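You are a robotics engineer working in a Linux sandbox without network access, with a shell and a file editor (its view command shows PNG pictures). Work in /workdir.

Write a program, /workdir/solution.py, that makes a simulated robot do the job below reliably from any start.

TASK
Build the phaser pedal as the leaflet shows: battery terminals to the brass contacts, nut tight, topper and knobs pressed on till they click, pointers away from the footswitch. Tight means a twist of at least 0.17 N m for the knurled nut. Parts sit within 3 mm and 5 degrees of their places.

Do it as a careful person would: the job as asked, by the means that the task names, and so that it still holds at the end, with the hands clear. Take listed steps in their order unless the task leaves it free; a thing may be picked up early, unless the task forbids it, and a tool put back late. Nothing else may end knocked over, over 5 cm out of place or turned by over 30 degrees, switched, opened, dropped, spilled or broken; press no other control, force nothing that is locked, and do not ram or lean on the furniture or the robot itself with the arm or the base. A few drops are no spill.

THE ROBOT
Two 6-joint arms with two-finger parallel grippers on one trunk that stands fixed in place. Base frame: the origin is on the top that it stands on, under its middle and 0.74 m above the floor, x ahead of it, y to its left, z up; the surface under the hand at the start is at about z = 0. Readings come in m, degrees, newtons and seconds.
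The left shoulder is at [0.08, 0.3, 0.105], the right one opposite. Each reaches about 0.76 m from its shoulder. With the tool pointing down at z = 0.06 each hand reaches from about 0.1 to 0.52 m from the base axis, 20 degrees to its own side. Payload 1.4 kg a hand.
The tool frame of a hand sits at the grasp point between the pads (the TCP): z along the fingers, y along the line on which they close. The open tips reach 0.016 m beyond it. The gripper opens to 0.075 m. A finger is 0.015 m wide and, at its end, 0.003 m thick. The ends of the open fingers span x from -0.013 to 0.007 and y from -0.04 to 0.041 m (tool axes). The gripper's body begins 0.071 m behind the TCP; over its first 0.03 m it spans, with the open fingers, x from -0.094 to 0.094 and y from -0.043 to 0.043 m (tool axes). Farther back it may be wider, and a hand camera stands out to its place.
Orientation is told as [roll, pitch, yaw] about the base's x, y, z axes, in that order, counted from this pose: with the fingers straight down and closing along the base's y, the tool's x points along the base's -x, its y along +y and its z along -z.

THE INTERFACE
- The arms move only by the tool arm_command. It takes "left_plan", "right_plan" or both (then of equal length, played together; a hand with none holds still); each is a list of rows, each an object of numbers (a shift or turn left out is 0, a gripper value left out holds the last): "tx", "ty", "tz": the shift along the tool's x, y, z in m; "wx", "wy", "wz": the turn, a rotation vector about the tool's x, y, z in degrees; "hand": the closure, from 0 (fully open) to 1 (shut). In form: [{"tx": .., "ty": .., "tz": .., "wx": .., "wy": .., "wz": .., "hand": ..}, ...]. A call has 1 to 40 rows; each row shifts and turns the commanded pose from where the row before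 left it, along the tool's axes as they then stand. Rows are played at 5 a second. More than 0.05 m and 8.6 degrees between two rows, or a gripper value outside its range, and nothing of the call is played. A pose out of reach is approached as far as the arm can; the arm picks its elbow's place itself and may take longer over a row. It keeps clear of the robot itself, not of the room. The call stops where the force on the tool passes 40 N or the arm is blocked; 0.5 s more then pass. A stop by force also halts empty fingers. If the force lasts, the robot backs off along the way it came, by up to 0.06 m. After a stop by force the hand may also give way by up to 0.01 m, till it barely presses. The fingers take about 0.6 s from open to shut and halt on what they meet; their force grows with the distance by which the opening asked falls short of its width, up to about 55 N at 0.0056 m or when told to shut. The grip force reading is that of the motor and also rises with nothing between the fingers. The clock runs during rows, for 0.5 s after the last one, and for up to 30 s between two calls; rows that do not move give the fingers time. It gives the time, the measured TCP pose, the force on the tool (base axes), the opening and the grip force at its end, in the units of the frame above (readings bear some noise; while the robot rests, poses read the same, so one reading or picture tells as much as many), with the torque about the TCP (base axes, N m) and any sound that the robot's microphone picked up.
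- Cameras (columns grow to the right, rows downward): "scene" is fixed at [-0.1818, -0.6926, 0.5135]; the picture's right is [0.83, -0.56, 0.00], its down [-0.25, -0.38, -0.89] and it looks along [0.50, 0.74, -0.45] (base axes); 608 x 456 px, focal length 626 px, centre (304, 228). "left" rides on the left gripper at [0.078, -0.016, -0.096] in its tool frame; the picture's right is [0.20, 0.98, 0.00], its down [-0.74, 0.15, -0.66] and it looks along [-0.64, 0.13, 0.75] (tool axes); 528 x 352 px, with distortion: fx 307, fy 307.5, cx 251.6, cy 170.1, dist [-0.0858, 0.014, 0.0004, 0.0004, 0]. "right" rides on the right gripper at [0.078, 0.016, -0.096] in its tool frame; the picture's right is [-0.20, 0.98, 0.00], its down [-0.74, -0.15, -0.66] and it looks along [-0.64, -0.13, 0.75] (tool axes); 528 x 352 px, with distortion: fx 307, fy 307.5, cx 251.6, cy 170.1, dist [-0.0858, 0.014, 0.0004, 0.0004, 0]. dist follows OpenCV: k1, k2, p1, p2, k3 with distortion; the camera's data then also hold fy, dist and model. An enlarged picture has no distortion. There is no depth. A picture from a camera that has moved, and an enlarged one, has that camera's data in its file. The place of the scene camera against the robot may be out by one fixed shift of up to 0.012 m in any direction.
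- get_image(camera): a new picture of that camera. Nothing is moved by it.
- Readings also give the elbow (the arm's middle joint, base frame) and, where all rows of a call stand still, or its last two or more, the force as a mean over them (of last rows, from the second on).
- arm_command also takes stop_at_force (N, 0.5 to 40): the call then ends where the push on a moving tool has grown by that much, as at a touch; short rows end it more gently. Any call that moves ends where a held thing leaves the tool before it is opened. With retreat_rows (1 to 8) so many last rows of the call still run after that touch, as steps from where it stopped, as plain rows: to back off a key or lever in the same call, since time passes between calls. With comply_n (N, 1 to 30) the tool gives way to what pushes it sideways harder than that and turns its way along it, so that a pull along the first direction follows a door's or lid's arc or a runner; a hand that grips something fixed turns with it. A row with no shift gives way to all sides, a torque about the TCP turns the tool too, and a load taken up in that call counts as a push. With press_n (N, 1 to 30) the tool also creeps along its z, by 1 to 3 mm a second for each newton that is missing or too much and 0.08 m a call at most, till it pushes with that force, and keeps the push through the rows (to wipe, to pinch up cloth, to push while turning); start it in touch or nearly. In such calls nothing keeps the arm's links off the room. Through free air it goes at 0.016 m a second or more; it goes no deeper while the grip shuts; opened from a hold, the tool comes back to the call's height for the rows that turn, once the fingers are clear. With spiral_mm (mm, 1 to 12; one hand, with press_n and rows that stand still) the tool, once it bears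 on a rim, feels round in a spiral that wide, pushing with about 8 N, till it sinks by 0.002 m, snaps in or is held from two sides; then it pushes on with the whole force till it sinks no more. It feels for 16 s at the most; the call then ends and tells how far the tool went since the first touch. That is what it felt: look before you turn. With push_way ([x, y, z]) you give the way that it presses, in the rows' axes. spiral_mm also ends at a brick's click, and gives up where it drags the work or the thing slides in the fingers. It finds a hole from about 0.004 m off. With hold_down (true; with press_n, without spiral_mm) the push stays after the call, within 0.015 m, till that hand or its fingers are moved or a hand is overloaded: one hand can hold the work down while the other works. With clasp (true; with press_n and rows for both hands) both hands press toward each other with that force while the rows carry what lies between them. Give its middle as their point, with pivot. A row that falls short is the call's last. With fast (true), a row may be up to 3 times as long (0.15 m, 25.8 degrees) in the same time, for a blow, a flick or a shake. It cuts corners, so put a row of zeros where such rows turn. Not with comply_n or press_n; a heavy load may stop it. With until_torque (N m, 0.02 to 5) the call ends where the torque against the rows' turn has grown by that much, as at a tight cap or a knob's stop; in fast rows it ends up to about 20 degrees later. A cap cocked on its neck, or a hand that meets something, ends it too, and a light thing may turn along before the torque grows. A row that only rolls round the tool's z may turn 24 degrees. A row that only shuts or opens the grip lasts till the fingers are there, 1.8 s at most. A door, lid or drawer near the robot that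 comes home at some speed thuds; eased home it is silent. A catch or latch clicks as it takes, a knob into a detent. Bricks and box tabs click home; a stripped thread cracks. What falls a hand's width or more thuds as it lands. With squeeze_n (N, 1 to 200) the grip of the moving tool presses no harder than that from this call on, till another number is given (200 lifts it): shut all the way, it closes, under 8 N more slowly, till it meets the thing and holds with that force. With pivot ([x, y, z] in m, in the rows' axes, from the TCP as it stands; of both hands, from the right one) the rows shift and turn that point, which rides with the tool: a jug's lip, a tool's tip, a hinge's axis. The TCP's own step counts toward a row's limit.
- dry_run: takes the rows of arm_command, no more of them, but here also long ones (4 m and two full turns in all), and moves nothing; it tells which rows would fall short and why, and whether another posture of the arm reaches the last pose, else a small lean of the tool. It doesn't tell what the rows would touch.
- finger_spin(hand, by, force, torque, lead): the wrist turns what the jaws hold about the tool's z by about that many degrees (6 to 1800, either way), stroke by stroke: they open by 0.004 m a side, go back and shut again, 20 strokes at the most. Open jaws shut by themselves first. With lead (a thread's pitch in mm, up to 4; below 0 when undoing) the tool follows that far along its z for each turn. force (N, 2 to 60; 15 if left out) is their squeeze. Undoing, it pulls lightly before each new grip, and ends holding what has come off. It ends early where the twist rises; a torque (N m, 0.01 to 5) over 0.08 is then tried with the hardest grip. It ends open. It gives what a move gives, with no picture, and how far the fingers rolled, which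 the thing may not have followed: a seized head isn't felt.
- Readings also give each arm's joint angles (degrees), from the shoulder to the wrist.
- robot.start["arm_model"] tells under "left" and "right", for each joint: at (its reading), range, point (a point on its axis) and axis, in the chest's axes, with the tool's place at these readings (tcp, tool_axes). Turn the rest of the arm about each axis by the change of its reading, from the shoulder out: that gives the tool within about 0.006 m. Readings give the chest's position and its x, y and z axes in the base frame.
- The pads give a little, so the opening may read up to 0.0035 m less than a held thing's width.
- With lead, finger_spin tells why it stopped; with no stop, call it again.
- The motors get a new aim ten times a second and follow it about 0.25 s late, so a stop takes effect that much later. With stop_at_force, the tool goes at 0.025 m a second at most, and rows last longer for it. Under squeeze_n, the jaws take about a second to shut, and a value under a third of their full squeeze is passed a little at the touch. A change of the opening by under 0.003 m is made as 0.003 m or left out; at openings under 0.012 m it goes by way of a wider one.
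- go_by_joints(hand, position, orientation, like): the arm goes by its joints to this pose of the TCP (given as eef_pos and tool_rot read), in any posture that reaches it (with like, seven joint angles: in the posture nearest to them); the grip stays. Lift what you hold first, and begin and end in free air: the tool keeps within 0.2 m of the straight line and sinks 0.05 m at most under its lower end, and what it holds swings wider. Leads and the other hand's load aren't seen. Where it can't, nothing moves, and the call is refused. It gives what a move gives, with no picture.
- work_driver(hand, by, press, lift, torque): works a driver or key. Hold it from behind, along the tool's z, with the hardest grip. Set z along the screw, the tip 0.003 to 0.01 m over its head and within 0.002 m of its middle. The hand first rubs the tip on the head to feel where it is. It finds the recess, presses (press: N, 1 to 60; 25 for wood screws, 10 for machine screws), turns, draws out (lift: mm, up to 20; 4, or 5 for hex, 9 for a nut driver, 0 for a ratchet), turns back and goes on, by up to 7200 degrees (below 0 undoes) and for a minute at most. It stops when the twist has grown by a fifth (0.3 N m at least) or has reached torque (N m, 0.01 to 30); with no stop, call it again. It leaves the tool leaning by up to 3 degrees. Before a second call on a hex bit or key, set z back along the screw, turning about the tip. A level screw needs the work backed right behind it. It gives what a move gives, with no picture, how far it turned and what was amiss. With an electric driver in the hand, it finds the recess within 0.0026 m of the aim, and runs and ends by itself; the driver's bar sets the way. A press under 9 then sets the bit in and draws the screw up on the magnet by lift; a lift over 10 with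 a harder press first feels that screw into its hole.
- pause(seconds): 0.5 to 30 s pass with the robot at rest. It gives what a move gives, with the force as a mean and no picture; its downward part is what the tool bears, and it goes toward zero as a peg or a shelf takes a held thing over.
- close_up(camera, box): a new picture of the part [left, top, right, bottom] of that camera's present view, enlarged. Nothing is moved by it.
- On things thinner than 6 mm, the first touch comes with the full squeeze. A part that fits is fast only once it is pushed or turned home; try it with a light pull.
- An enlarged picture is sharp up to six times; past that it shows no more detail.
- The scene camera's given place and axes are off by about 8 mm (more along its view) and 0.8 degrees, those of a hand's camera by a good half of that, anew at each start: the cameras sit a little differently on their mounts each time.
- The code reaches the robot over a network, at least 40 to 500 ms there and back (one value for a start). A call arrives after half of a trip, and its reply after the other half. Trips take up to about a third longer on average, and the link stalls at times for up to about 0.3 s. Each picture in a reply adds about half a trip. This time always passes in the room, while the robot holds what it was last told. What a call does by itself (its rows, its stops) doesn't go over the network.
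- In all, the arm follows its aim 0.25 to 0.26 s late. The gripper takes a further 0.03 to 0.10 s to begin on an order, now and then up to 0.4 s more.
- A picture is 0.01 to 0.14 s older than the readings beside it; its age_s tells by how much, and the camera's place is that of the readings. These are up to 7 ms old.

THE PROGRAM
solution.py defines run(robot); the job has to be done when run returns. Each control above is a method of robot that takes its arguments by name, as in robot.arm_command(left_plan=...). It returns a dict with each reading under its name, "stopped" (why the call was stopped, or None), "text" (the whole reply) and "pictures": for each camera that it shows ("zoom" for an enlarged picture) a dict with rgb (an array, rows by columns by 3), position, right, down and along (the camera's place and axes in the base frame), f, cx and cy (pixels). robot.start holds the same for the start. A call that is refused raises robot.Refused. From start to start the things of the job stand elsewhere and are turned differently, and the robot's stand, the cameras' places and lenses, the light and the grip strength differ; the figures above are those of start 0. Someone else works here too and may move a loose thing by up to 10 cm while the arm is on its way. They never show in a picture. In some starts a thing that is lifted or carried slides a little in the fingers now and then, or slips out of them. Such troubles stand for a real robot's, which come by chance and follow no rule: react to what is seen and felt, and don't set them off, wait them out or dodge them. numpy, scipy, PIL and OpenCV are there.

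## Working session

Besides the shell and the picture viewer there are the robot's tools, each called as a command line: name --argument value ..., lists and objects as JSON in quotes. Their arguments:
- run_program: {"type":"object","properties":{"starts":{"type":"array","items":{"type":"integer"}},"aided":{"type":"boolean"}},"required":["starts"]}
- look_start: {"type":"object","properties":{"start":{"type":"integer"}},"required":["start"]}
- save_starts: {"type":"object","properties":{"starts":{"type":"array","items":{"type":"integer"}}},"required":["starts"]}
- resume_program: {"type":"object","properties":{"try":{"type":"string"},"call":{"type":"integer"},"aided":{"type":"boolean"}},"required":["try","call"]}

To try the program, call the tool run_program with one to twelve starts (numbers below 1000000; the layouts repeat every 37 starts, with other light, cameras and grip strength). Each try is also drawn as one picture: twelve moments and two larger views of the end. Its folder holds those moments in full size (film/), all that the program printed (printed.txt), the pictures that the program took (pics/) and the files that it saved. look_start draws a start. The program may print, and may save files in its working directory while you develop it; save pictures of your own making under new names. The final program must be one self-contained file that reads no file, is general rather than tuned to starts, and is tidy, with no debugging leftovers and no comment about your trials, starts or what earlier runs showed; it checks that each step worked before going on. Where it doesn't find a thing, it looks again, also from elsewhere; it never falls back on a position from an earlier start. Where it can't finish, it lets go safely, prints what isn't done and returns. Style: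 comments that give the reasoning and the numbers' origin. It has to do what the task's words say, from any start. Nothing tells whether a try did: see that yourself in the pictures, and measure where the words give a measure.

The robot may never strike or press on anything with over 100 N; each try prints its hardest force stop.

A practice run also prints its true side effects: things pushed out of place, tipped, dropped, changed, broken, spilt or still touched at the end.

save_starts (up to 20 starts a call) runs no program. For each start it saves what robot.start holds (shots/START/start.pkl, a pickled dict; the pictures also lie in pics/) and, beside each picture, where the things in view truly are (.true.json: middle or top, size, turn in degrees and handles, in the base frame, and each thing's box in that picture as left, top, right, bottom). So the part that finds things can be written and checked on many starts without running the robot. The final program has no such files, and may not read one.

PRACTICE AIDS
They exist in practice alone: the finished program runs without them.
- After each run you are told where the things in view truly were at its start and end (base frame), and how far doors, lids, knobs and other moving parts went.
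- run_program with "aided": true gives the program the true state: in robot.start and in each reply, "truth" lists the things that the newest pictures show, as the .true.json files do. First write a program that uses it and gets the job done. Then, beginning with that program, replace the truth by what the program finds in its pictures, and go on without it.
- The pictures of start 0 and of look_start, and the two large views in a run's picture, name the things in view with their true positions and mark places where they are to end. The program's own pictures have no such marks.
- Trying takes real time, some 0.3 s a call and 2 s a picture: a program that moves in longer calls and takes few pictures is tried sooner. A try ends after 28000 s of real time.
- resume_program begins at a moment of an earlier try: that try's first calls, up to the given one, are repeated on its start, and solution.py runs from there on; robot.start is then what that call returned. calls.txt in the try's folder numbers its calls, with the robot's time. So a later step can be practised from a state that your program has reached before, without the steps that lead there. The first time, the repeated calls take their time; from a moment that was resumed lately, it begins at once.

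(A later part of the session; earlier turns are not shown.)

```bash
cd /workdir; cat src/g_job.py
```

```text
from f_eyes import *


# ---------------------------------------------------------------------------------------------
# The job.
# ---------------------------------------------------------------------------------------------

CROSSING = 88.0     # the finished pedal is 73 mm tall, and after a long move a hand may hang 10 mm low
UP = np.array([0.0, 0.0, 1.0])


class Job:
    def __init__(self, robot):
        belief = Belief()
        self.robot = robot
        left, right = self.arms = [Arm(robot, belief, side) for side in ("left", "right")]
        base = self.base = Thing(belief, "base", BASE)
        board = self.board = Thing(belief, "circuit board", BOARD, left, base, pose((BOARD_X, 0, STANDOFF_TOP)))
        self.shell = Thing(belief, "shell", SHELL, right, base, pose((0, 0, PLATE)))
        self.nut = Thing(belief, "nut", NUT, right, base, pose((FOOTSWITCH_X, 0, PLATE + SHELL_HEIGHT)))
        knobs = [Thing(belief, name, kind, right, board, pose((x - BOARD_X, y, KNOB_FOOT - STANDOFF_TOP)))
                 for name, kind, (x, y) in zip(("black knob", "red knob", "cream knob"),
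                                               (BLACK_KNOB, RED_KNOB, CREAM_KNOB), POTS)]
        # In the leaflet's order. Each part is fitted by the arm on whose side its tray stands.
        self.parts = [Thing(belief, "right jack", JACK, left, base, pose((*JACK_SEATS[0], PLATE))),
                      Thing(belief, "left jack", JACK, left, base, pose((*JACK_SEATS[1], PLATE), 180)),
                      Thing(belief, "battery", BATTERY, left, base, pose((*BATTERY_SEAT, PLATE))),
                      board, self.shell, self.nut,
                      Thing(belief, "topper", TOPPER, right, base, pose((FOOTSWITCH_X, 0, TOPPER_FOOT))), *knobs]
        self.eyes = Eyes(belief, self.arms, [base] + self.parts)
        self.turned = 0.0       # how far the nut has been turned down

    def other(self, arm):
        return self.arms[arm is self.arms[0]]

    # -- Getting about ------------------------------------------------------------------------

    def aloft(self, arm, tool):
        """The pose over this one at which hand and load clear everything, leaning outward if the reach needs it."""
        low = [[0, 0, TIP]] if arm.load is None else apply(arm.load.local, arm.load.kind.shape.corners())
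        outward = tool[:3, 3] - arm.points[0]
        axis = np.cross(outward, UP) / norm(outward[:2])
        for lean in range(0, 45, 3):
            high = nudge(tool, np.r_[0, 0, 0, lean * axis])
            high = lifted(high, max(0, CROSSING - apply(high, low)[:, 2].min()))
            if arm.reaches(high, lifted(high, 10)):
                return high
        raise Trouble(f"the {arm.side} hand cannot reach over {tool[:2, 3].round()}")

    def travel(self, arm, tool, opening=None):
        """Goes straight up, then across to the pose over this one."""
        here, path = arm.pose(), [self.aloft(arm, tool)]
        if here[2, 3] < self.aloft(arm, here)[2, 3] - 8:
            path.insert(0, self.aloft(arm, here))
        arm.go(*path, opening=opening)

    def stand_by(self, arm):
        """Stands aside, where its camera sees the pedal from another side, just past the tips of the open fingers.
        From 430 mm it sees a quarter of a millimetre, and leaves the working hand room to turn."""
        target, eye = self.base.pose()[:3, 3] + 40 * UP, arm.told_mount[:3, 3]
        ray = (np.array([0, 0, TIP + 8]) - eye) / norm(np.array([0, 0, TIP + 8]) - eye)
        way = target[:2] - arm.points[0, :2]
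        for distance, pitch, swing, roll in product((430, 380, 340), (-20, -28, -12), (0, 12, -12, 24, -24, 36, -36),
                                                    (0, 20, -20)):
            tool = hand_pose((0, 0, 0), np.degrees(np.arctan2(way[1], way[0])) + swing * arm.sign, pitch)
            tool = tool @ nudge(np.eye(4), np.r_[0, 0, 0, roll * ray])
            tool[:3, 3] = target - apply(tool, eye + distance * ray)
            # It keeps away from its own shoulder and from the mast between the shoulders.
            if (norm(tool[:2, 3] - arm.points[0, :2]) > 110 and norm(tool[:2, 3]) > 140
                    and arm.reaches(tool, lifted(tool, 10))):
                trace(f'  standby {distance} {pitch} {swing} {roll} {tool[:3, 3]}')   #DEV
                if norm(gap(tool, arm.pose())) > 30 or arm.opening < WIDEST - 5:
                    self.travel(arm, tool, WIDEST)
                return
        trace('NO STANDBY')   #DEV
        self.travel(arm, self.viewpoints(arm)[0], WIDEST)

    # -- Finding things -----------------------------------------------------------------------

    @staticmethod
    def viewpoints(arm):
        """Over the arm's own tray first, then over the middle of the table, then round about."""
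        s = arm.sign
        return [hand_pose(place, yaw, -3) for place, yaw in (
            ((180, s * 215, 155), 0), ((200, s * 60 - 30, 145), -s * 50), ((240, s * 200, 145), s * 5),
            ((190, s * 290, 150), -s * 25), ((190, s * 130, 145), s * 25), ((200, s * 10, 135), -s * 10),
            ((290, s * 120, 140), -s * 35), ((170, s * 340, 150), s * 10), ((300, s * 300, 140), -s * 15),
            ((300, s * 200, 145), -s * 100))]

    def look_round(self, arm, wanted):
        """Takes a wide picture, checks the loose things in it and searches it for the wanted ones."""
        picture = arm.picture()
        if arm.load is None:
            self.eyes.see_fingers(arm, picture)
        for thing in self.eyes.things:
            if thing.found and thing.parent is None and self.eyes.see(picture, thing) is False:
                if thing is not self.base and self.eyes.look(arm, thing)[0] is False:
                    thing.found = False
        missing = [thing for thing in wanted if not (thing.found or self.search(arm, picture, thing))]
        # A small pale part may be lost in the wide view; it is sought again in an enlargement round its neighbours.
        small = [thing for thing in missing if thing.kind.patch < 20 and thing.arm is arm]
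        places = np.array([thing.pose()[:3, 3] for thing in self.loose(arm) if thing.found])
        if small and len(places) and picture.inside(picture.project(arm.camera.pose(), places)[0]).all():
            picture = arm.picture(arm.box_round(places, 45))
            for thing in small:
                self.search(arm, picture, thing)

    def search(self, arm, picture, thing):
        """As Eyes.search, but the base is sought as the pedal now looks, with all that has been fitted to it."""
        fitted = [part for part in self.parts if part.parent is thing]
        if not fitted:
            return self.eyes.search(arm, picture, thing)
        shape = Shape().add(BASE.shape, np.eye(4))
        for part in fitted:
            shape.add(part.kind.shape, part.local)
            part.found = False
        thing.kind = replace(BASE, shape=shape)
        if self.shell in fitted:
            thing.kind = replace(thing.kind, colour=SHELL.colour, patch=SHELL.patch, mark=SHELL.mark + PLATE * UP)
        try:
            return self.eyes.search(arm, picture, thing)
        finally:
            thing.kind = BASE
            for part in fitted:
                part.found = True

    def survey(self):
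        """Each hand looks over its tray, then at the base, which ties the two arms' errors together."""
        for arm in self.arms:
            # The leaflet and other things stand close ahead of the hands, so they draw straight back first.
            arm.go(hand_pose((330, arm.sign * 290, 130)), self.viewpoints(arm)[0])
            self.look_round(arm, self.loose(arm))
            arm.go(self.viewpoints(arm)[1])
            self.look_round(arm, [self.base] + self.loose(arm))
            if arm is self.arms[0]:
                arm.go(self.viewpoints(arm)[2])
                self.look_round(arm, [self.base] + self.loose(arm))

    def loose(self, arm):
        """The parts that an arm has still to fetch; the large ones first, as they may hide the small."""
        return sorted((part for part in self.parts if part.arm is arm and part.parent is None),
                      key=lambda part: -part.kind.patch)

    def find(self, thing, arm):
        """Searches for a thing from where the hands are, then from one viewpoint after another."""
        thing.found = False
        for seeker in (arm, self.other(arm)):
            if self.search(seeker, seeker.picture(), thing):
                return
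        for seeker in (arm, self.other(arm)):
            self.travel(self.other(seeker), self.viewpoints(self.other(seeker))[0])
            for view in self.viewpoints(seeker):
                self.travel(seeker, view, WIDEST if seeker.load is None else None)
                self.look_round(seeker, [thing])
                if thing.found:
                    return
        raise Trouble(f"the {thing.name} is nowhere to be seen")

    def watch(self, thing):
        """Both cameras look at a part and at the pedal round its seat. Returns the step from the seat to the part."""
        pedal = [part for part in (self.shell, self.board) if part.done] + [self.base]
        points = np.vstack([thing.corners(), apply(thing.goal(), np.vstack([rect(-35, 35, -30, 30, 0),
                                                                            thing.kind.shape.corners()]))])
        seen = [self.eyes.look(arm, *pedal, thing, round_about=points) for arm in (thing.arm, self.other(thing.arm))]
        trace(f"  watch {thing.name}: miss {thing.miss()} doubt {np.sqrt(np.diag(thing.doubt_from(thing.on)))}")   #DEV
        if not any(any(each[:-1]) for each in seen):
            self.base.found = False
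            raise Trouble("the pedal is no longer where it was")
        if not any(each[-1] for each in seen):
            thing.found = thing.arm.load is thing
            raise Trouble(f"the {thing.name} is not where it should be")
        return thing.miss()

    # -- Picking up ---------------------------------------------------------------------------

    def room_for(self, thing, tool, opening, margin):
        """Whether the open fingers can come straight down to this pose without meeting another part."""
        outlines = np.array(gripper_shape(opening).solids[:-1], object)
        points = np.vstack([np.linspace(corners[:4], corners[4:], 5).reshape(-1, 3) for corners in outlines])
        points = apply(tool, points.astype(float))
        for other in self.eyes.things:
            back = inv(other.pose())
            if other.found and other is not thing and other.kind.shape.hides(
                    apply(back, tool[:3, 3] + 5000 * UP), apply(back, points), margin).any():
                return False
        return True

    def grip_for(self, thing):
        """The plainest tool pose, in a part's own axes, that can take it where it is and bring it to its seat."""
        kind, arm = thing.kind, thing.arm
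        at, goal = thing.pose(), lifted(thing.goal(), kind.rest)
        ways = [(turn, lean) for turn in kind.turns for lean in ((0,) if kind is NUT else range(0, 31, 5))]
        for margin in (2.0, 0.0):
            for turn, lean in sorted(ways, key=lambda way: way[1] + 0.1 * abs(way[0])):
                grip = hand_pose(kind.hold, turn, -lean) @ pose((0, 0, -TIP))
                # The room above the seat is for the look before the part goes in, and for the arm's sag.
                if (arm.reaches(at @ grip, lifted(at @ grip, 35), goal @ grip, lifted(goal @ grip, kind.entry + 22))
                        and self.room_for(thing, at @ grip, kind.width + 12, margin)
                        and (not kind.snaps or self.room_for(thing, goal @ grip, kind.width + 9, margin))):
                    trace(f"  grip {thing.name} {turn} {lean} {margin}")   #DEV
                    return grip
        raise Trouble(f"no grip will bring the {thing.name} to its seat")

    def fetch(self, thing):
        """Goes over a part, makes sure that it and its neighbours are still there, and picks it up."""
        arm, kind = thing.arm, thing.kind
        opening = min(kind.width + (14 if thing.parent is None else 9), WIDEST)
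        self.travel(arm, thing.pose() @ self.grip_for(thing), opening)
        self.look_round(arm, self.loose(arm))
        if not thing.found:
            raise Trouble(f"the {thing.name} is no longer where it was")
        grip = self.grip_for(thing)
        if norm(gap(self.aloft(arm, thing.pose() @ grip), arm.pose())) > 15:
            self.travel(arm, thing.pose() @ grip)
        # It comes down in stages and looks each time.
        above = np.ptp(kind.shape.corners()[:, 2]) - kind.hold[2] + 8
        for height in (above, 0, 0, 0, None):
            if not self.eyes.look(arm, thing)[0]:
                thing.found = False
                raise Trouble(f"the {thing.name} is no longer where it was")
            miss = gap(thing.pose() @ grip, arm.pose())
            trace(f"  pick {thing.name}: miss {miss} doubt {np.sqrt(np.diag(thing.doubt_from(arm)))}")   #DEV
            if height is None or (norm(miss[:2]) < 1.5 and abs(miss[2]) < 1.0):
                break
            arm.go(lifted(thing.pose() @ grip, height), pace=15)
        arm.stay(opening=0, squeeze_n=kind.squeeze)
        trace(f"  gripped {thing.name}: opening {arm.opening:.1f}")   #DEV
        if not -4.5 < arm.opening - kind.width < 3:
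            arm.stay(opening=opening)
            thing.loosen([3, 3, 1, 1, 1, 10])
            raise Trouble(f"the fingers did not close on the {thing.name}")
        if thing.parent is None:
            thing.home = thing.pose()
        # The jaws shove it to their middle and turn it square to them.
        shove = np.array([0.4, 0.4, 0.3, 1.0, 1.0, 1.5])
        shove[1] += abs((arm.pose()[:3, 1] @ miss[:3]))
        thing.hand_to(arm, shove)
        arm.load = thing
        self.eyes.look(arm, thing)
        trace(f"  held {thing.name}: {gap(thing.local, inv(grip))}")   #DEV

    # -- Fitting ------------------------------------------------------------------------------

    def holding(self, thing, height):
        """The tool pose that holds a part this high over its seat."""
        return lifted(thing.goal(), height) @ inv(thing.local)

    def line_up(self, thing):
        """Brings a held part to just over its seat, correcting on the way down so that no joint has to reverse."""
        arm, entry = thing.arm, thing.kind.entry
        for height in (13, 6, 4, 3.5, 3.5, None):
            miss = self.watch(thing)
            # The chamfers of pockets, pins and shafts lead in what is off by a millimetre.
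            if height is None or (miss[2] < entry + 7 and norm(miss[:2]) < 0.9):
                return
            arm.go(self.holding(thing, entry + height), pace=15)

    def unsettle(self, thing):
        """After a push, the pedal and the part in the fingers may have given; board and shell have some play, too."""
        for each in (self.base, self.board, self.shell):
            if each is self.base or each.done:
                each.loosen([0.4, 0.4, 0, 0, 0, 0.3])
        thing.loosen([0.3, 0.3, 0.4, 0.7, 0.7, 0.7])

    def insert(self, thing):
        """Lowers a held part into its seat with a light push. Where it lands on a rim it is lifted and aimed anew."""
        arm, kind = thing.arm, thing.kind
        self.travel(arm, self.holding(thing, kind.entry + 12))
        for _ in range(6):
            self.line_up(thing)
            # In stages of 7 mm, so that a part that is caught meets 3 N more at most.
            stages = int(np.ceil((kind.entry - kind.rest) / 7))
            for height in np.linspace(kind.entry, kind.rest, stages + 1)[1:]:
                arm.run(arm.route([self.holding(thing, height)], 2.5))
                trace(f"  lowered {thing.name} to {height:.1f}: {thing.miss()} F {arm.push}")   #DEV
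                if thing.miss()[2] > height + 4:
                    break
            else:
                arm.press(self.holding(thing, kind.rest), 6)
            self.unsettle(thing)
            if self.watch(thing)[2] < kind.rest + 1.5:
                return
            trace(f"{thing.name} caught at {thing.miss()}")   #DEV
            arm.go(self.holding(thing, kind.entry + 10), pace=10)
        raise Trouble(f"the {thing.name} will not go into its seat")

    def snap(self, thing):
        """Presses harder step by step till the part clicks."""
        arm = thing.arm
        arm.heard.clear()
        for force in (12, 16, 19, 22, 25):
            arm.press(self.holding(thing, thing.miss()[2]), force)
            trace(f"  press {force}: F {arm.push} {thing.miss()} {arm.heard}")   #DEV
            if any("snap" in sound or "click" in sound for sound in arm.heard):
                return self.unsettle(thing)
        raise Trouble(f"the {thing.name} did not click")

    def over_nut(self, heading):
        """The fingertips just above the nut's foot, and so far above the shell that they cannot drag on it."""
        height = max(self.nut.miss()[2] + 1, 5)
        return hand_pose(self.nut.goal()[:3, 3] + (height + TIP) * UP, heading)

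    def tighten(self):
        """Turns the nut down, stroke by stroke, till the wrist feels about twice the twist that is asked for."""
        nut, arm = self.nut, self.nut.arm
        if norm(gap(self.over_nut(0), arm.pose())[:3]) > 15:
            self.travel(arm, self.over_nut(0), 40)
            self.watch(nut)
            arm.go(lifted(self.over_nut(0), 20), pace=15)
        for _ in range(18):     # 6.4 mm of thread of 1 mm pitch take 11 strokes of 210 degrees
            # The wrist rolls 118 degrees either way from the heading of the arm itself.
            way = nut.pose()[:2, 3] - arm.points[0, :2]
            middle, heading = np.degrees(np.arctan2(way[1], way[0])), yaw_of(arm.pose())
            swing = [turn for turn in range(-115, 116, 5) if arm.reaches(self.over_nut(middle + turn))]
            if len(swing) < 12:
                raise Trouble("the hand has no room to turn the nut")
            start, sweep = middle + swing[-2], swing[-2] - swing[1]
            arm.roll(self.over_nut(heading), wrap(heading - middle) - swing[-2], 20)
            self.base.loosen([1, 1, 0, 0, 0, 1])
            lift = self.watch(nut)[2]
            if norm(gap(arm.pose(), self.over_nut(start))[:3]) > 2.5:
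                arm.go(self.over_nut(start), pace=10)
            arm.stay(opening=0, squeeze_n=200)
            if abs(arm.opening - NUT.width) > 4:
                raise Trouble("the fingers did not close on the nut")
            turned, twists = self.stroke(self.over_nut(start), sweep, lift)
            trace(f"  stroke from {lift:.2f}: {turned:.0f} of {sweep} {np.array(twists)}")   #DEV
            nut.put(self.base, pose(nut.seat[:3, 3] + (lift - turned / 360) * UP, yaw_of(nut.local) - turned),
                    [0.3, 0.3, 0.3, 0.5, 0.5, 4])
            arm.relax(40)
            if len(twists) > 1 and np.mean(twists[-2:]) > 0.27:
                return
        raise Trouble("the nut does not get tight")

    def stroke(self, begin, sweep, lift):
        """Turns the gripped nut clockwise. Returns how far, and the twists that were read once it began to bind."""
        arm, turned, twists = self.nut.arm, 0.0, []
        # It runs free for six turns, till it is seen on the shell. What surely is free is done in one go.
        free = min(sweep, 5.5 * 360 - self.turned, 360 * (lift - 0.4))
        if free > 30:
            arm.roll(begin, free, 20, 5)
            turned = free
        # The twist rises by 0.02 N m a degree at most. A push of 16 N keeps the pedal from turning along below 0.5 N m.
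        while turned < sweep - 5 and len(twists) < 5 and not (len(twists) > 1 and twists[-1] > 0.36):
            step = min(sweep - turned, 20 if arm.twist < 0.12 else 6)
            arm.press(begin @ pose(yaw=turned + step), 16, pace=6)
            turned += step
            trace(f"   turn {turned:.0f} M {arm.twist} F {arm.push} w {arm.opening:.1f}")   #DEV
            if arm.twist > 0.2:
                twists.append(arm.twist)
        self.turned += turned
        return turned, twists

    def let_go(self, thing, parent):
        """Eases the push and opens the fingers a little."""
        arm = thing.arm
        thing.hand_to(parent, [0.5, 0.5, 1, 1.5, 1.5, 1.5])
        arm.load = None
        arm.relax(40 if thing is self.nut else min(thing.kind.width + 9, WIDEST))

    def fit(self, thing):
        """Takes a part from wherever it has got to into its seat, and checks it there with the hand lifted off."""
        arm, kind = thing.arm, thing.kind
        for each in (self.base, thing):
            if not each.found:
                self.find(each, self.other(arm) if arm.load else arm)
        self.stand_by(self.other(arm))
        if not thing.fast:
            if arm.load is None:
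                self.fetch(thing)
            self.insert(thing)
            checkpoint(self, "in " + thing.name)   #DEV
            if kind.snaps:
                self.snap(thing)
            thing.fast = kind.snaps or kind is NUT
            self.let_go(thing, self.base)
        if kind is NUT:
            self.tighten()
        arm.go(self.aloft(arm, arm.pose()))
        self.base.loosen([1, 1, 0, 0, 0, 1])
        miss = self.watch(thing)
        # The task allows 3 mm and 5 degrees. Nut and topper may be turned any way.
        turn = miss[3:5] if kind in (NUT, TOPPER) else miss[3:]
        if norm(miss[:2]) > 2.3 or abs(miss[2]) > 1.5 or norm(turn) > 4:
            raise Trouble(f"the {thing.name} is not in its seat")
        thing.done = True
        trace(f"done {thing.name} {miss}")   #DEV
        checkpoint(self, "done " + thing.name)   #DEV

    def give_up(self, arm):
        """Sets a held part down where it was taken from, and lifts the hand clear."""
        if arm.load is not None:
            thing = arm.load
            tool = thing.home @ inv(thing.local)
            self.travel(arm, tool)
            arm.go(lifted(tool, 5), pace=15)
            arm.press(tool, 2)
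            self.let_go(thing, None)
        elif arm.opening < 30:
            arm.relax(30)
        self.travel(arm, self.viewpoints(arm)[0])

    def build(self):
        self.survey()
        for part in self.parts:
            for _ in range(5):
                try:
                    if not part.done:
                        self.fit(part)
                except Trouble as trouble:
                    print(f"Trying again: {trouble}.")
                    trace(f"  TROUBLE {trouble}")   #DEV
            if not part.done:
                return
```

```bash
cd /workdir; cat src/e_arm.py src/z_dev.py
```

```text
from b_edges import *
from c_belief import *


# ---------------------------------------------------------------------------------------------
# The arms.
# ---------------------------------------------------------------------------------------------

class Trouble(Exception):
    """A step could not be done."""


def camera_pose(data):
    out = pose(1000 * np.array(data["position"]))
    out[:3, :3] = Rotation.from_matrix(np.c_[data["right"], data["down"], data["along"]]).as_matrix()
    return out


WIDEST = 75.0       # the gripper's opening
TIP = 16.0          # how far the fingertips reach beyond the TCP


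class Arm(Uncertain):
    """One arm. Its true pose is its reading, corrected by six joint offsets and by the momentary slack."""

    JOINTS = [0, 1, 3, 4, 5, 6]     # the third of the seven readings is not a joint
    # Friction lets each joint rest about this far (degrees) behind its aim, either way.
    PLAY = np.array([0.13, 0.25, 0.25, 0.22, 0.20, 0.15])
    # The joints act as springs of 80 and 10 N m a radian: their lag against the force read under a steady push.
    STIFFNESS = np.radians([80, 80, 80, 10, 10, 10])
    # What constant offsets leave unexplained: backlash and bending, which change as the arm moves.
    SLACK = np.array([0.9, 0.9, 0.9, 0.25, 0.25, 0.25])

    def __init__(self, robot, belief, side):
        self.robot, self.belief, self.side = robot, belief, side
        self.sign = 1 if side == "left" else -1
        start = robot.start
        model, chest = start["arm_model"][side], 1000 * np.array(start["chest position"])
        self.zero = np.array(model["at"])[self.JOINTS]
        self.range = np.array(model["range"])[self.JOINTS]
        self.points = chest + 1000 * np.array(model["point"])[self.JOINTS]
        axes = np.array(model["axis"])[self.JOINTS]
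        self.axes = axes / np.linalg.norm(axes, axis=1, keepdims=True)
        self.home = pose(chest + 1000 * np.array(model["tcp"]))
        self.home[:3, :3] = Rotation.from_matrix(np.array(model["tool_axes"]).T).as_matrix()

        # The tool is said to lie 2 to 6 degrees from its reading: about 2 degrees a joint.
        self.offsets, self.slack = np.zeros(6), np.zeros(6)
        self.offset_slot = belief.claim(np.full(6, 2.0), self.correct_offsets)
        self.slack_slot = belief.claim(self.SLACK, self.correct_slack)
        self.q = self.zero
        self.take(start)
        self.aim = self.q
        self.load, self.heard = None, []

        self.lens = start["pictures"][side]
        self.told_mount = inv(self.chain(self.q)[0]) @ camera_pose(self.lens)
        self.camera = Frame(belief, self, self.told_mount, [6, 6, 6, 0.6, 0.6, 0.6])

    def correct_offsets(self, step):
        self.offsets = self.offsets + step

    def correct_slack(self, step):
        self.slack = self.slack + step

    def chain(self, q):
        """The tool's pose at these joint angles, and how it moves per degree of each joint."""
        link, points, axes = np.eye(4), [], []
        for point, axis, angle in zip(self.points, self.axes, np.radians(q - self.zero)):
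            points.append(apply(link, point))
            axes.append(link[:3, :3] @ axis)
            turn = np.eye(4)
            turn[:3, :3] = cv2.Rodrigues(axis * angle)[0]
            turn[:3, 3] = point - turn[:3, :3] @ point
            link = link @ turn
        tool = link @ self.home
        return tool, np.c_[np.radians(np.cross(axes, tool[:3, 3] - points)), axes].T

    def solve(self, tool, q):
        """The joint angles near q that give this pose, and how far they miss it."""
        for _ in range(40):
            now, rates = self.chain(q)
            miss = gap(tool, now)
            if norm(miss) < 1e-3:
                break
            step = np.linalg.solve(rates.T @ rates + 1e-3 * np.eye(6), rates.T @ miss)
            q = q + step * min(1, 20 / np.abs(step).max())
        return wrap(q), norm(miss)

    def pose(self):
        return nudge(self.chain(self.q + self.offsets)[0], self.slack)

    def rates(self):
        out = np.zeros((6, len(self.belief.cov)))
        out[:, self.offset_slot] = self.chain(self.q + self.offsets)[1]
        out[:, self.slack_slot] = np.eye(6)
        return out

    def joints_for(self, tool):
        """The joint readings at which the tool truly has this pose; None where it is out of reach."""
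        # The search starts from the rest posture, swung toward the goal with the wrist rolled to suit.
        way = tool[:2, 3] - self.points[0, :2]
        swing = np.degrees(np.arctan2(way[1], way[0]))
        guess = np.r_[swing, self.zero[1:5], wrap(swing - yaw_of(tool))]
        q, miss = self.solve(nudge(tool, -self.slack), guess)
        q = q - self.offsets
        inside = np.all((q > self.range[:, 0] + 1.5) & (q < self.range[:, 1] - 1.5))
        return q if miss < 0.1 and inside else None

    def reaches(self, *tools):
        return all(self.joints_for(tool) is not None for tool in tools)

    def take(self, reply):
        """Takes in the readings. The farther the arm has moved, the less holds of its slack."""
        roll, pitch, yaw = reply[self.side + "_tool_rot"]
        q = self.solve(hand_pose(1000 * np.array(reply[self.side + "_eef_pos"]), yaw, pitch, roll),
                       np.array(reply[self.side + "_joint angles"])[self.JOINTS])[0]
        self.forget(np.exp(-(8 + np.abs(q - self.q).sum()) / 150))      # the 8 stands for the reading's own noise
        self.q = q
        self.opening = 1000 * reply[self.side + "_gripper_width"]
        self.push, self.twist = reply[self.side + "_force"][2], reply[self.side + "_moment"][2]

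    def forget(self, kept):
        self.slack = self.slack * kept
        self.belief.fade(self.slack_slot, kept, self.SLACK * np.sqrt(1 - kept ** 2))

    def span(self):
        """The true gap between the fingers; on a load the pads give, and it reads less."""
        return self.opening if self.load is None else max(self.opening, self.load.kind.width)

    def box_round(self, points, margin):
        """The box of the camera's view that holds these points with a margin (mm) round them."""
        lens, size = self.lens, np.array(self.lens["rgb"].shape[1::-1])
        local = apply(inv(self.camera.pose()), points)
        if local[:, 2].min() < 30:
            return None
        flat = np.clip(local[:, :2] / local[:, 2:], -1.3, 1.3)
        flat = flat * (1 + lens["dist"][0] * (flat ** 2).sum(1, keepdims=True))
        pixels = lens["f"] * flat + (lens["cx"], lens["cy"])
        wanted = np.ptp(pixels, axis=0) + 2 * margin * lens["f"] / local[:, 2].mean()
        half = size / 2 * np.clip((wanted / size).max(), 1 / 5.5, 1)       # sharp up to six times
        middle = np.clip((pixels.min(0) + pixels.max(0)) / 2, half, size - half)
        return np.r_[middle - half, middle + half]

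    def picture(self, box=None):
        """The hand camera's view, or a box of it, without distortion."""
        self.forget(0.99)       # even at rest the joints creep, by some tenths of a millimetre a minute
        height, width = self.lens["rgb"].shape[:2]
        box = [0, 0, width, height] if box is None else [int(round(v)) for v in box]
        return Picture(self.robot.close_up(camera=self.side, box=box)["pictures"]["zoom"], self.camera)

    def play(self, path, opening=None, **options):
        """Plays one row for each set of joint aims. Rows count from the last aim, not from where the arm is."""
        rows, last = [], self.chain(self.aim)[0]
        for q in path:
            now = self.chain(q)[0]
            step = inv(last) @ now
            turn = Rotation.from_matrix(step[:3, :3]).as_rotvec(degrees=True)
            rows.append(dict(zip(("tx", "ty", "tz", "wx", "wy", "wz"), map(float, np.r_[step[:3, 3] / 1000, turn]))))
            last = now
        if opening is not None:
            rows[0]["hand"] = float(np.clip(1 - opening / WIDEST, 0, 1))
        reply = self.robot.arm_command(**{self.side + "_plan": rows}, **options)
        self.take(reply)
        self.aim = self.q if reply["stopped"] else path[-1]
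        self.heard += [line for line in reply["text"].splitlines() if line.startswith("heard")]
        # The pads give by 3.5 mm at most; fingers that have closed further than that have lost their hold.
        if self.load is not None and self.opening < self.load.kind.width - 6:
            lost, self.load = self.load, None
            lost.hand_to(None, np.ones(6))
            lost.found = False
            raise Trouble(f"the {lost.name} slipped out of the fingers")
        return reply

    def run(self, path, opening=None, **options):
        """Plays a path of any length and comes to rest."""
        path = path + path[-1:]
        for first in range(0, len(path), 40):
            reply = self.play(path[first:first + 40], opening, **options)
            if reply["stopped"]:
                break
        return reply

    def stay(self, rows=1, opening=None, **options):
        return self.play([self.aim] * rows, opening, **options)

    def route(self, tools, pace):
        """Joint aims, one a row, through these true poses at no more than pace (mm a row)."""
        path, begin, last, lag = [], self.pose(), self.q, self.aim - self.q
        for tool in tools:
            end = self.joints_for(tool)
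            if end is None:
                raise Trouble(f"the {self.side} hand cannot reach {tool[:3, 3].round()}")
            step = gap(tool, begin)
            # The aim leads each joint by its play, in the direction in which that joint has to go.
            moving = np.clip((end - last) / 0.15, -1, 1)
            lead = self.PLAY * moving + np.clip(lag, -self.PLAY, self.PLAY) * (1 - np.abs(moving))
            # A row may turn by 8.6 degrees; the eased middle of a leg is 1.3 times as fast as its mean.
            rates = np.array([self.chain(q)[1] @ (end + lead - last - lag) for q in np.linspace(last, end, 5)])
            shift, turn = np.linalg.norm(rates.reshape(-1, 2, 3), axis=2).max(0)
            count = max(2, int(np.ceil(1.3 * max(shift / pace, turn / 7.8))))
            share = np.cumsum(np.minimum(np.sin(np.pi * (np.arange(count) + 0.5) / count), 0.7))
            for part in share / share[-1]:
                q = last + part * (end - last)
                # The TCP lies 44 mm off the wrist's axis; it keeps to a straight line, except in a wide swing.
                if norm(step[3:]) < 15 or norm(step[:3]) < 30:
                    midway = self.chain(q + self.offsets)[0]
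                    midway[:3, 3] = begin[:3, 3] + part * step[:3] - self.slack[:3]
                    q = self.solve(midway, q + self.offsets)[0] - self.offsets
                path.append(q + lag + (lead - lag) * part)
            begin, last, lag = tool, end, lead
        return path

    def go(self, *tools, pace=35.0, opening=None, **options):
        """Moves through these true poses in free air."""
        reply = self.run(self.route(tools, pace), opening, **options)
        # More lag than friction explains is sag under a load; the next move makes up for it.
        self.aim = self.q + np.clip(self.aim - self.q, -1.5 * self.PLAY, 1.5 * self.PLAY)
        if reply["stopped"] or norm(gap(tools[-1], self.pose())[:3]) > 25:
            raise Trouble(f"the {self.side} hand was held up on its way")

    def bearing(self, q, force):
        """How far beyond q the joints must aim for the tool to push straight down, without leaning or sliding."""
        return -force * np.degrees(self.chain(q + self.offsets)[1][2]) / 1000 / self.STIFFNESS

    def press(self, tool, force, pace=5.0, **options):
        """Moves the aim at pace (mm a row) to where the tool would push that hard at this true pose."""
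        q = self.joints_for(tool)
        if q is None:
            raise Trouble(f"the {self.side} hand cannot reach {tool[:3, 3].round()}")
        return self.ease(q + self.bearing(q, force), pace, **options)

    def ease(self, aim, pace, **options):
        way = norm(gap(self.chain(aim)[0], self.chain(self.aim)[0]))
        return self.run(list(np.linspace(self.aim, aim, 2 + int(way / pace)))[1:], **options)

    def relax(self, opening=None):
        """Takes the push off, and only then opens the fingers."""
        if np.any(np.abs(self.aim - self.q) > 2 * self.PLAY):
            self.ease(self.q, 8.0)
        return self.stay(1, opening)

    def roll(self, begin, by, twirl, force=0.0, **options):
        """Turns the tool about its own axis from the true pose begin, at twirl degrees a row, pushing with a force."""
        count = int(np.ceil(abs(by) / twirl)) + 1
        share = np.cumsum(np.r_[0, 0.5, np.ones(count - 2), 0.5])
        aims = [self.joints_for(begin @ pose(yaw=turn)) for turn in by * share / share[-1]]
        if any(q is None for q in aims):
            raise Trouble(f"the {self.side} hand cannot turn that far")
        lead = self.PLAY * np.clip(np.gradient(aims, axis=0) / 0.05, -1, 1)
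        path = np.array([q + ahead + self.bearing(q, force) for q, ahead in zip(aims, lead)])
        # What differs at the outset is made up over the first rows.
        path += np.outer(np.maximum(1 - np.arange(len(path)) / min(4, count), 0), self.aim - path[0])
        return self.run(list(path[1:]), fast=twirl > 8, **options)
# development harness
import pickle, os, time, io, traceback
np.set_printoptions(precision=2, suppress=True, linewidth=220)
DEV = dict(calls=0, pics=0, t=0.0, log=[], level=1, ov={}, truth={})
NM = {'pedal base': 'base', 'pedal jack': 'jack', 'block battery': 'battery', 'phaser circuit board': 'board', 'pedal shell': 'shell', 'knurled nut': 'nut', 'footswitch topper': 'topper', 'pointer knob': 'knob'}


def trace(msg, picture=None, sighting=None, level=1):
    if level <= DEV['level']:
        line = f"{DEV['calls']:3d} {DEV['t']:5.1f} {msg}"
        if not DEV.get('offline'):
            with open('trace.txt', 'a') as f:
                print(line, file=f)
        if DEV.get('offline') or not msg.startswith((' ', 'CHECK')):
            print(line, flush=True)
    if picture is not None and not DEV.get('offline'):
        DEV['log'].append(('fit', picture.number, msg, sighting.camera, sighting.at, sighting.outline(3.0).pixels.astype(np.float32), [k for k, v in globals().items() if isinstance(v, Kind) and v.shape is sighting.shape][:1], [(None if not isinstance(s, Shape) else ([k for k, v in globals().items() if isinstance(v, Kind) and v.shape is s] or [float(np.ptp(np.vstack(s.solids[:1] + s.solids[4:5])[:, 1]) - 12.84)])[0], a, g) for s, a, g in sighting.screens]))


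class Recorder:
    def __init__(self, robot):
        self.robot, self.start, self.Refused = robot, robot.start, robot.Refused

    def __getattr__(self, name):
        def call(**k):
            try:
                r = getattr(self.robot, name)(**k)
            except self.robot.Refused as e:
                trace(f'REFUSED {name} {e}')
                raise
            DEV['calls'] += 1
            DEV['t'] = r.get('time_s', DEV['t'])
            lite = {a: b for a, b in r.items() if a != 'pictures'}
            if name == 'close_up':
                DEV['pics'] += 1
                r['pictures']['zoom']['number'] = DEV['pics']
                lite['zoom'] = {a: b for a, b in r['pictures']['zoom'].items() if a != 'rgb'}
            else:
                extra = [l for l in r['text'].split('\n') if l.strip() and not l.startswith(('time_s', 'left_', 'right_', 'chest')) and 'joints allow' not in l]
                opts = ' '.join(f'{a}={b}' for a, b in k.items() if not a.endswith('_plan') and a != 'push_way')
                side = k.get('hand') or ('left' if 'left_plan' in k else 'right')
                if opts or r['stopped'] or extra or DEV['level'] > 1:
                    trace(f"      {name} {opts} F{np.array(r[side + '_force'])} M{np.array(r[side + '_moment'])} w{1000 * r[side + '_gripper_width']:.1f} {r['stopped']} | {' '.join(extra)[:400]}")
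            for t in r.get('truth') or []:
                if t['name'] in NM:
                    DEV['truth'].setdefault(DEV['calls'], []).append(t)
            DEV['log'].append(('call', name, k, lite))
            return r
        return call


class Pk(pickle.Pickler):
    def persistent_id(self, o):
        if isinstance(o, Recorder):
            return 'ROBOT'
        if isinstance(o, (type, Kind)):
            for k, v in globals().items():
                if v is o:
                    return k


def checkpoint(job, name):
    trace(f'CHECKPOINT {name} at call {DEV["calls"]}')
    if not DEV.get('offline'):
        with open(f'ck{DEV["calls"]}.pkl', 'wb') as f:
            Pk(f).dump((job, name, DEV['calls']))


def restore(robot, path):
    class Up(pickle.Unpickler):
        def persistent_load(self, k):
            return robot if k == 'ROBOT' else globals()[k]
    job, name, DEV['calls'] = Up(open(path, 'rb')).load()
    return job


def show_truth(*names):
    if DEV['truth']:
        k = max(DEV['truth'])
        trace('TRUTH ' + ' | '.join(f"{NM[t['name']]} {np.array(t['centre']) * 1000} z{t['foot_top_z'][0] * 1000:.0f} y{t['yaw']:.0f} t{t['tilt']}" + ''.join(f' {a}={b}' for a, b in t.items() if a not in ('name', 'centre', 'size', 'yaw', 'tilt', 'foot_top_z', 'box')) for t in DEV['truth'][k] if not names or NM[t['name']] in names))


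def run(robot):
    t0 = time.time()
    robot = Recorder(robot)
    try:
        main(robot)
    except Exception:
        print(traceback.format_exc())
    finally:
        print('real', time.time() - t0, 'cpu', time.process_time())
        if not DEV.get('offline'):
            pickle.dump((robot.start, DEV['log']), open('log.pkl', 'wb'))


def truth(*names):
    t = DEV['truth'].get(max(DEV['truth'])) if DEV['truth'] else []
    return ' '.join(f"{NM[x['name']]} {np.array(x['centre']) * 1000} z{x['foot_top_z'][0] * 1000:.0f}-{x['foot_top_z'][1] * 1000:.0f} y{x['yaw']:.0f} t{x['tilt']}" for x in t if NM[x['name']] in names)


def extra(r):
    return ' '.join(l[:100] for l in r['text'].split('\n') if l.strip() and not l.startswith(('time_s', 'left_', 'right_', 'chest')) and 'joints allow' not in l)
```

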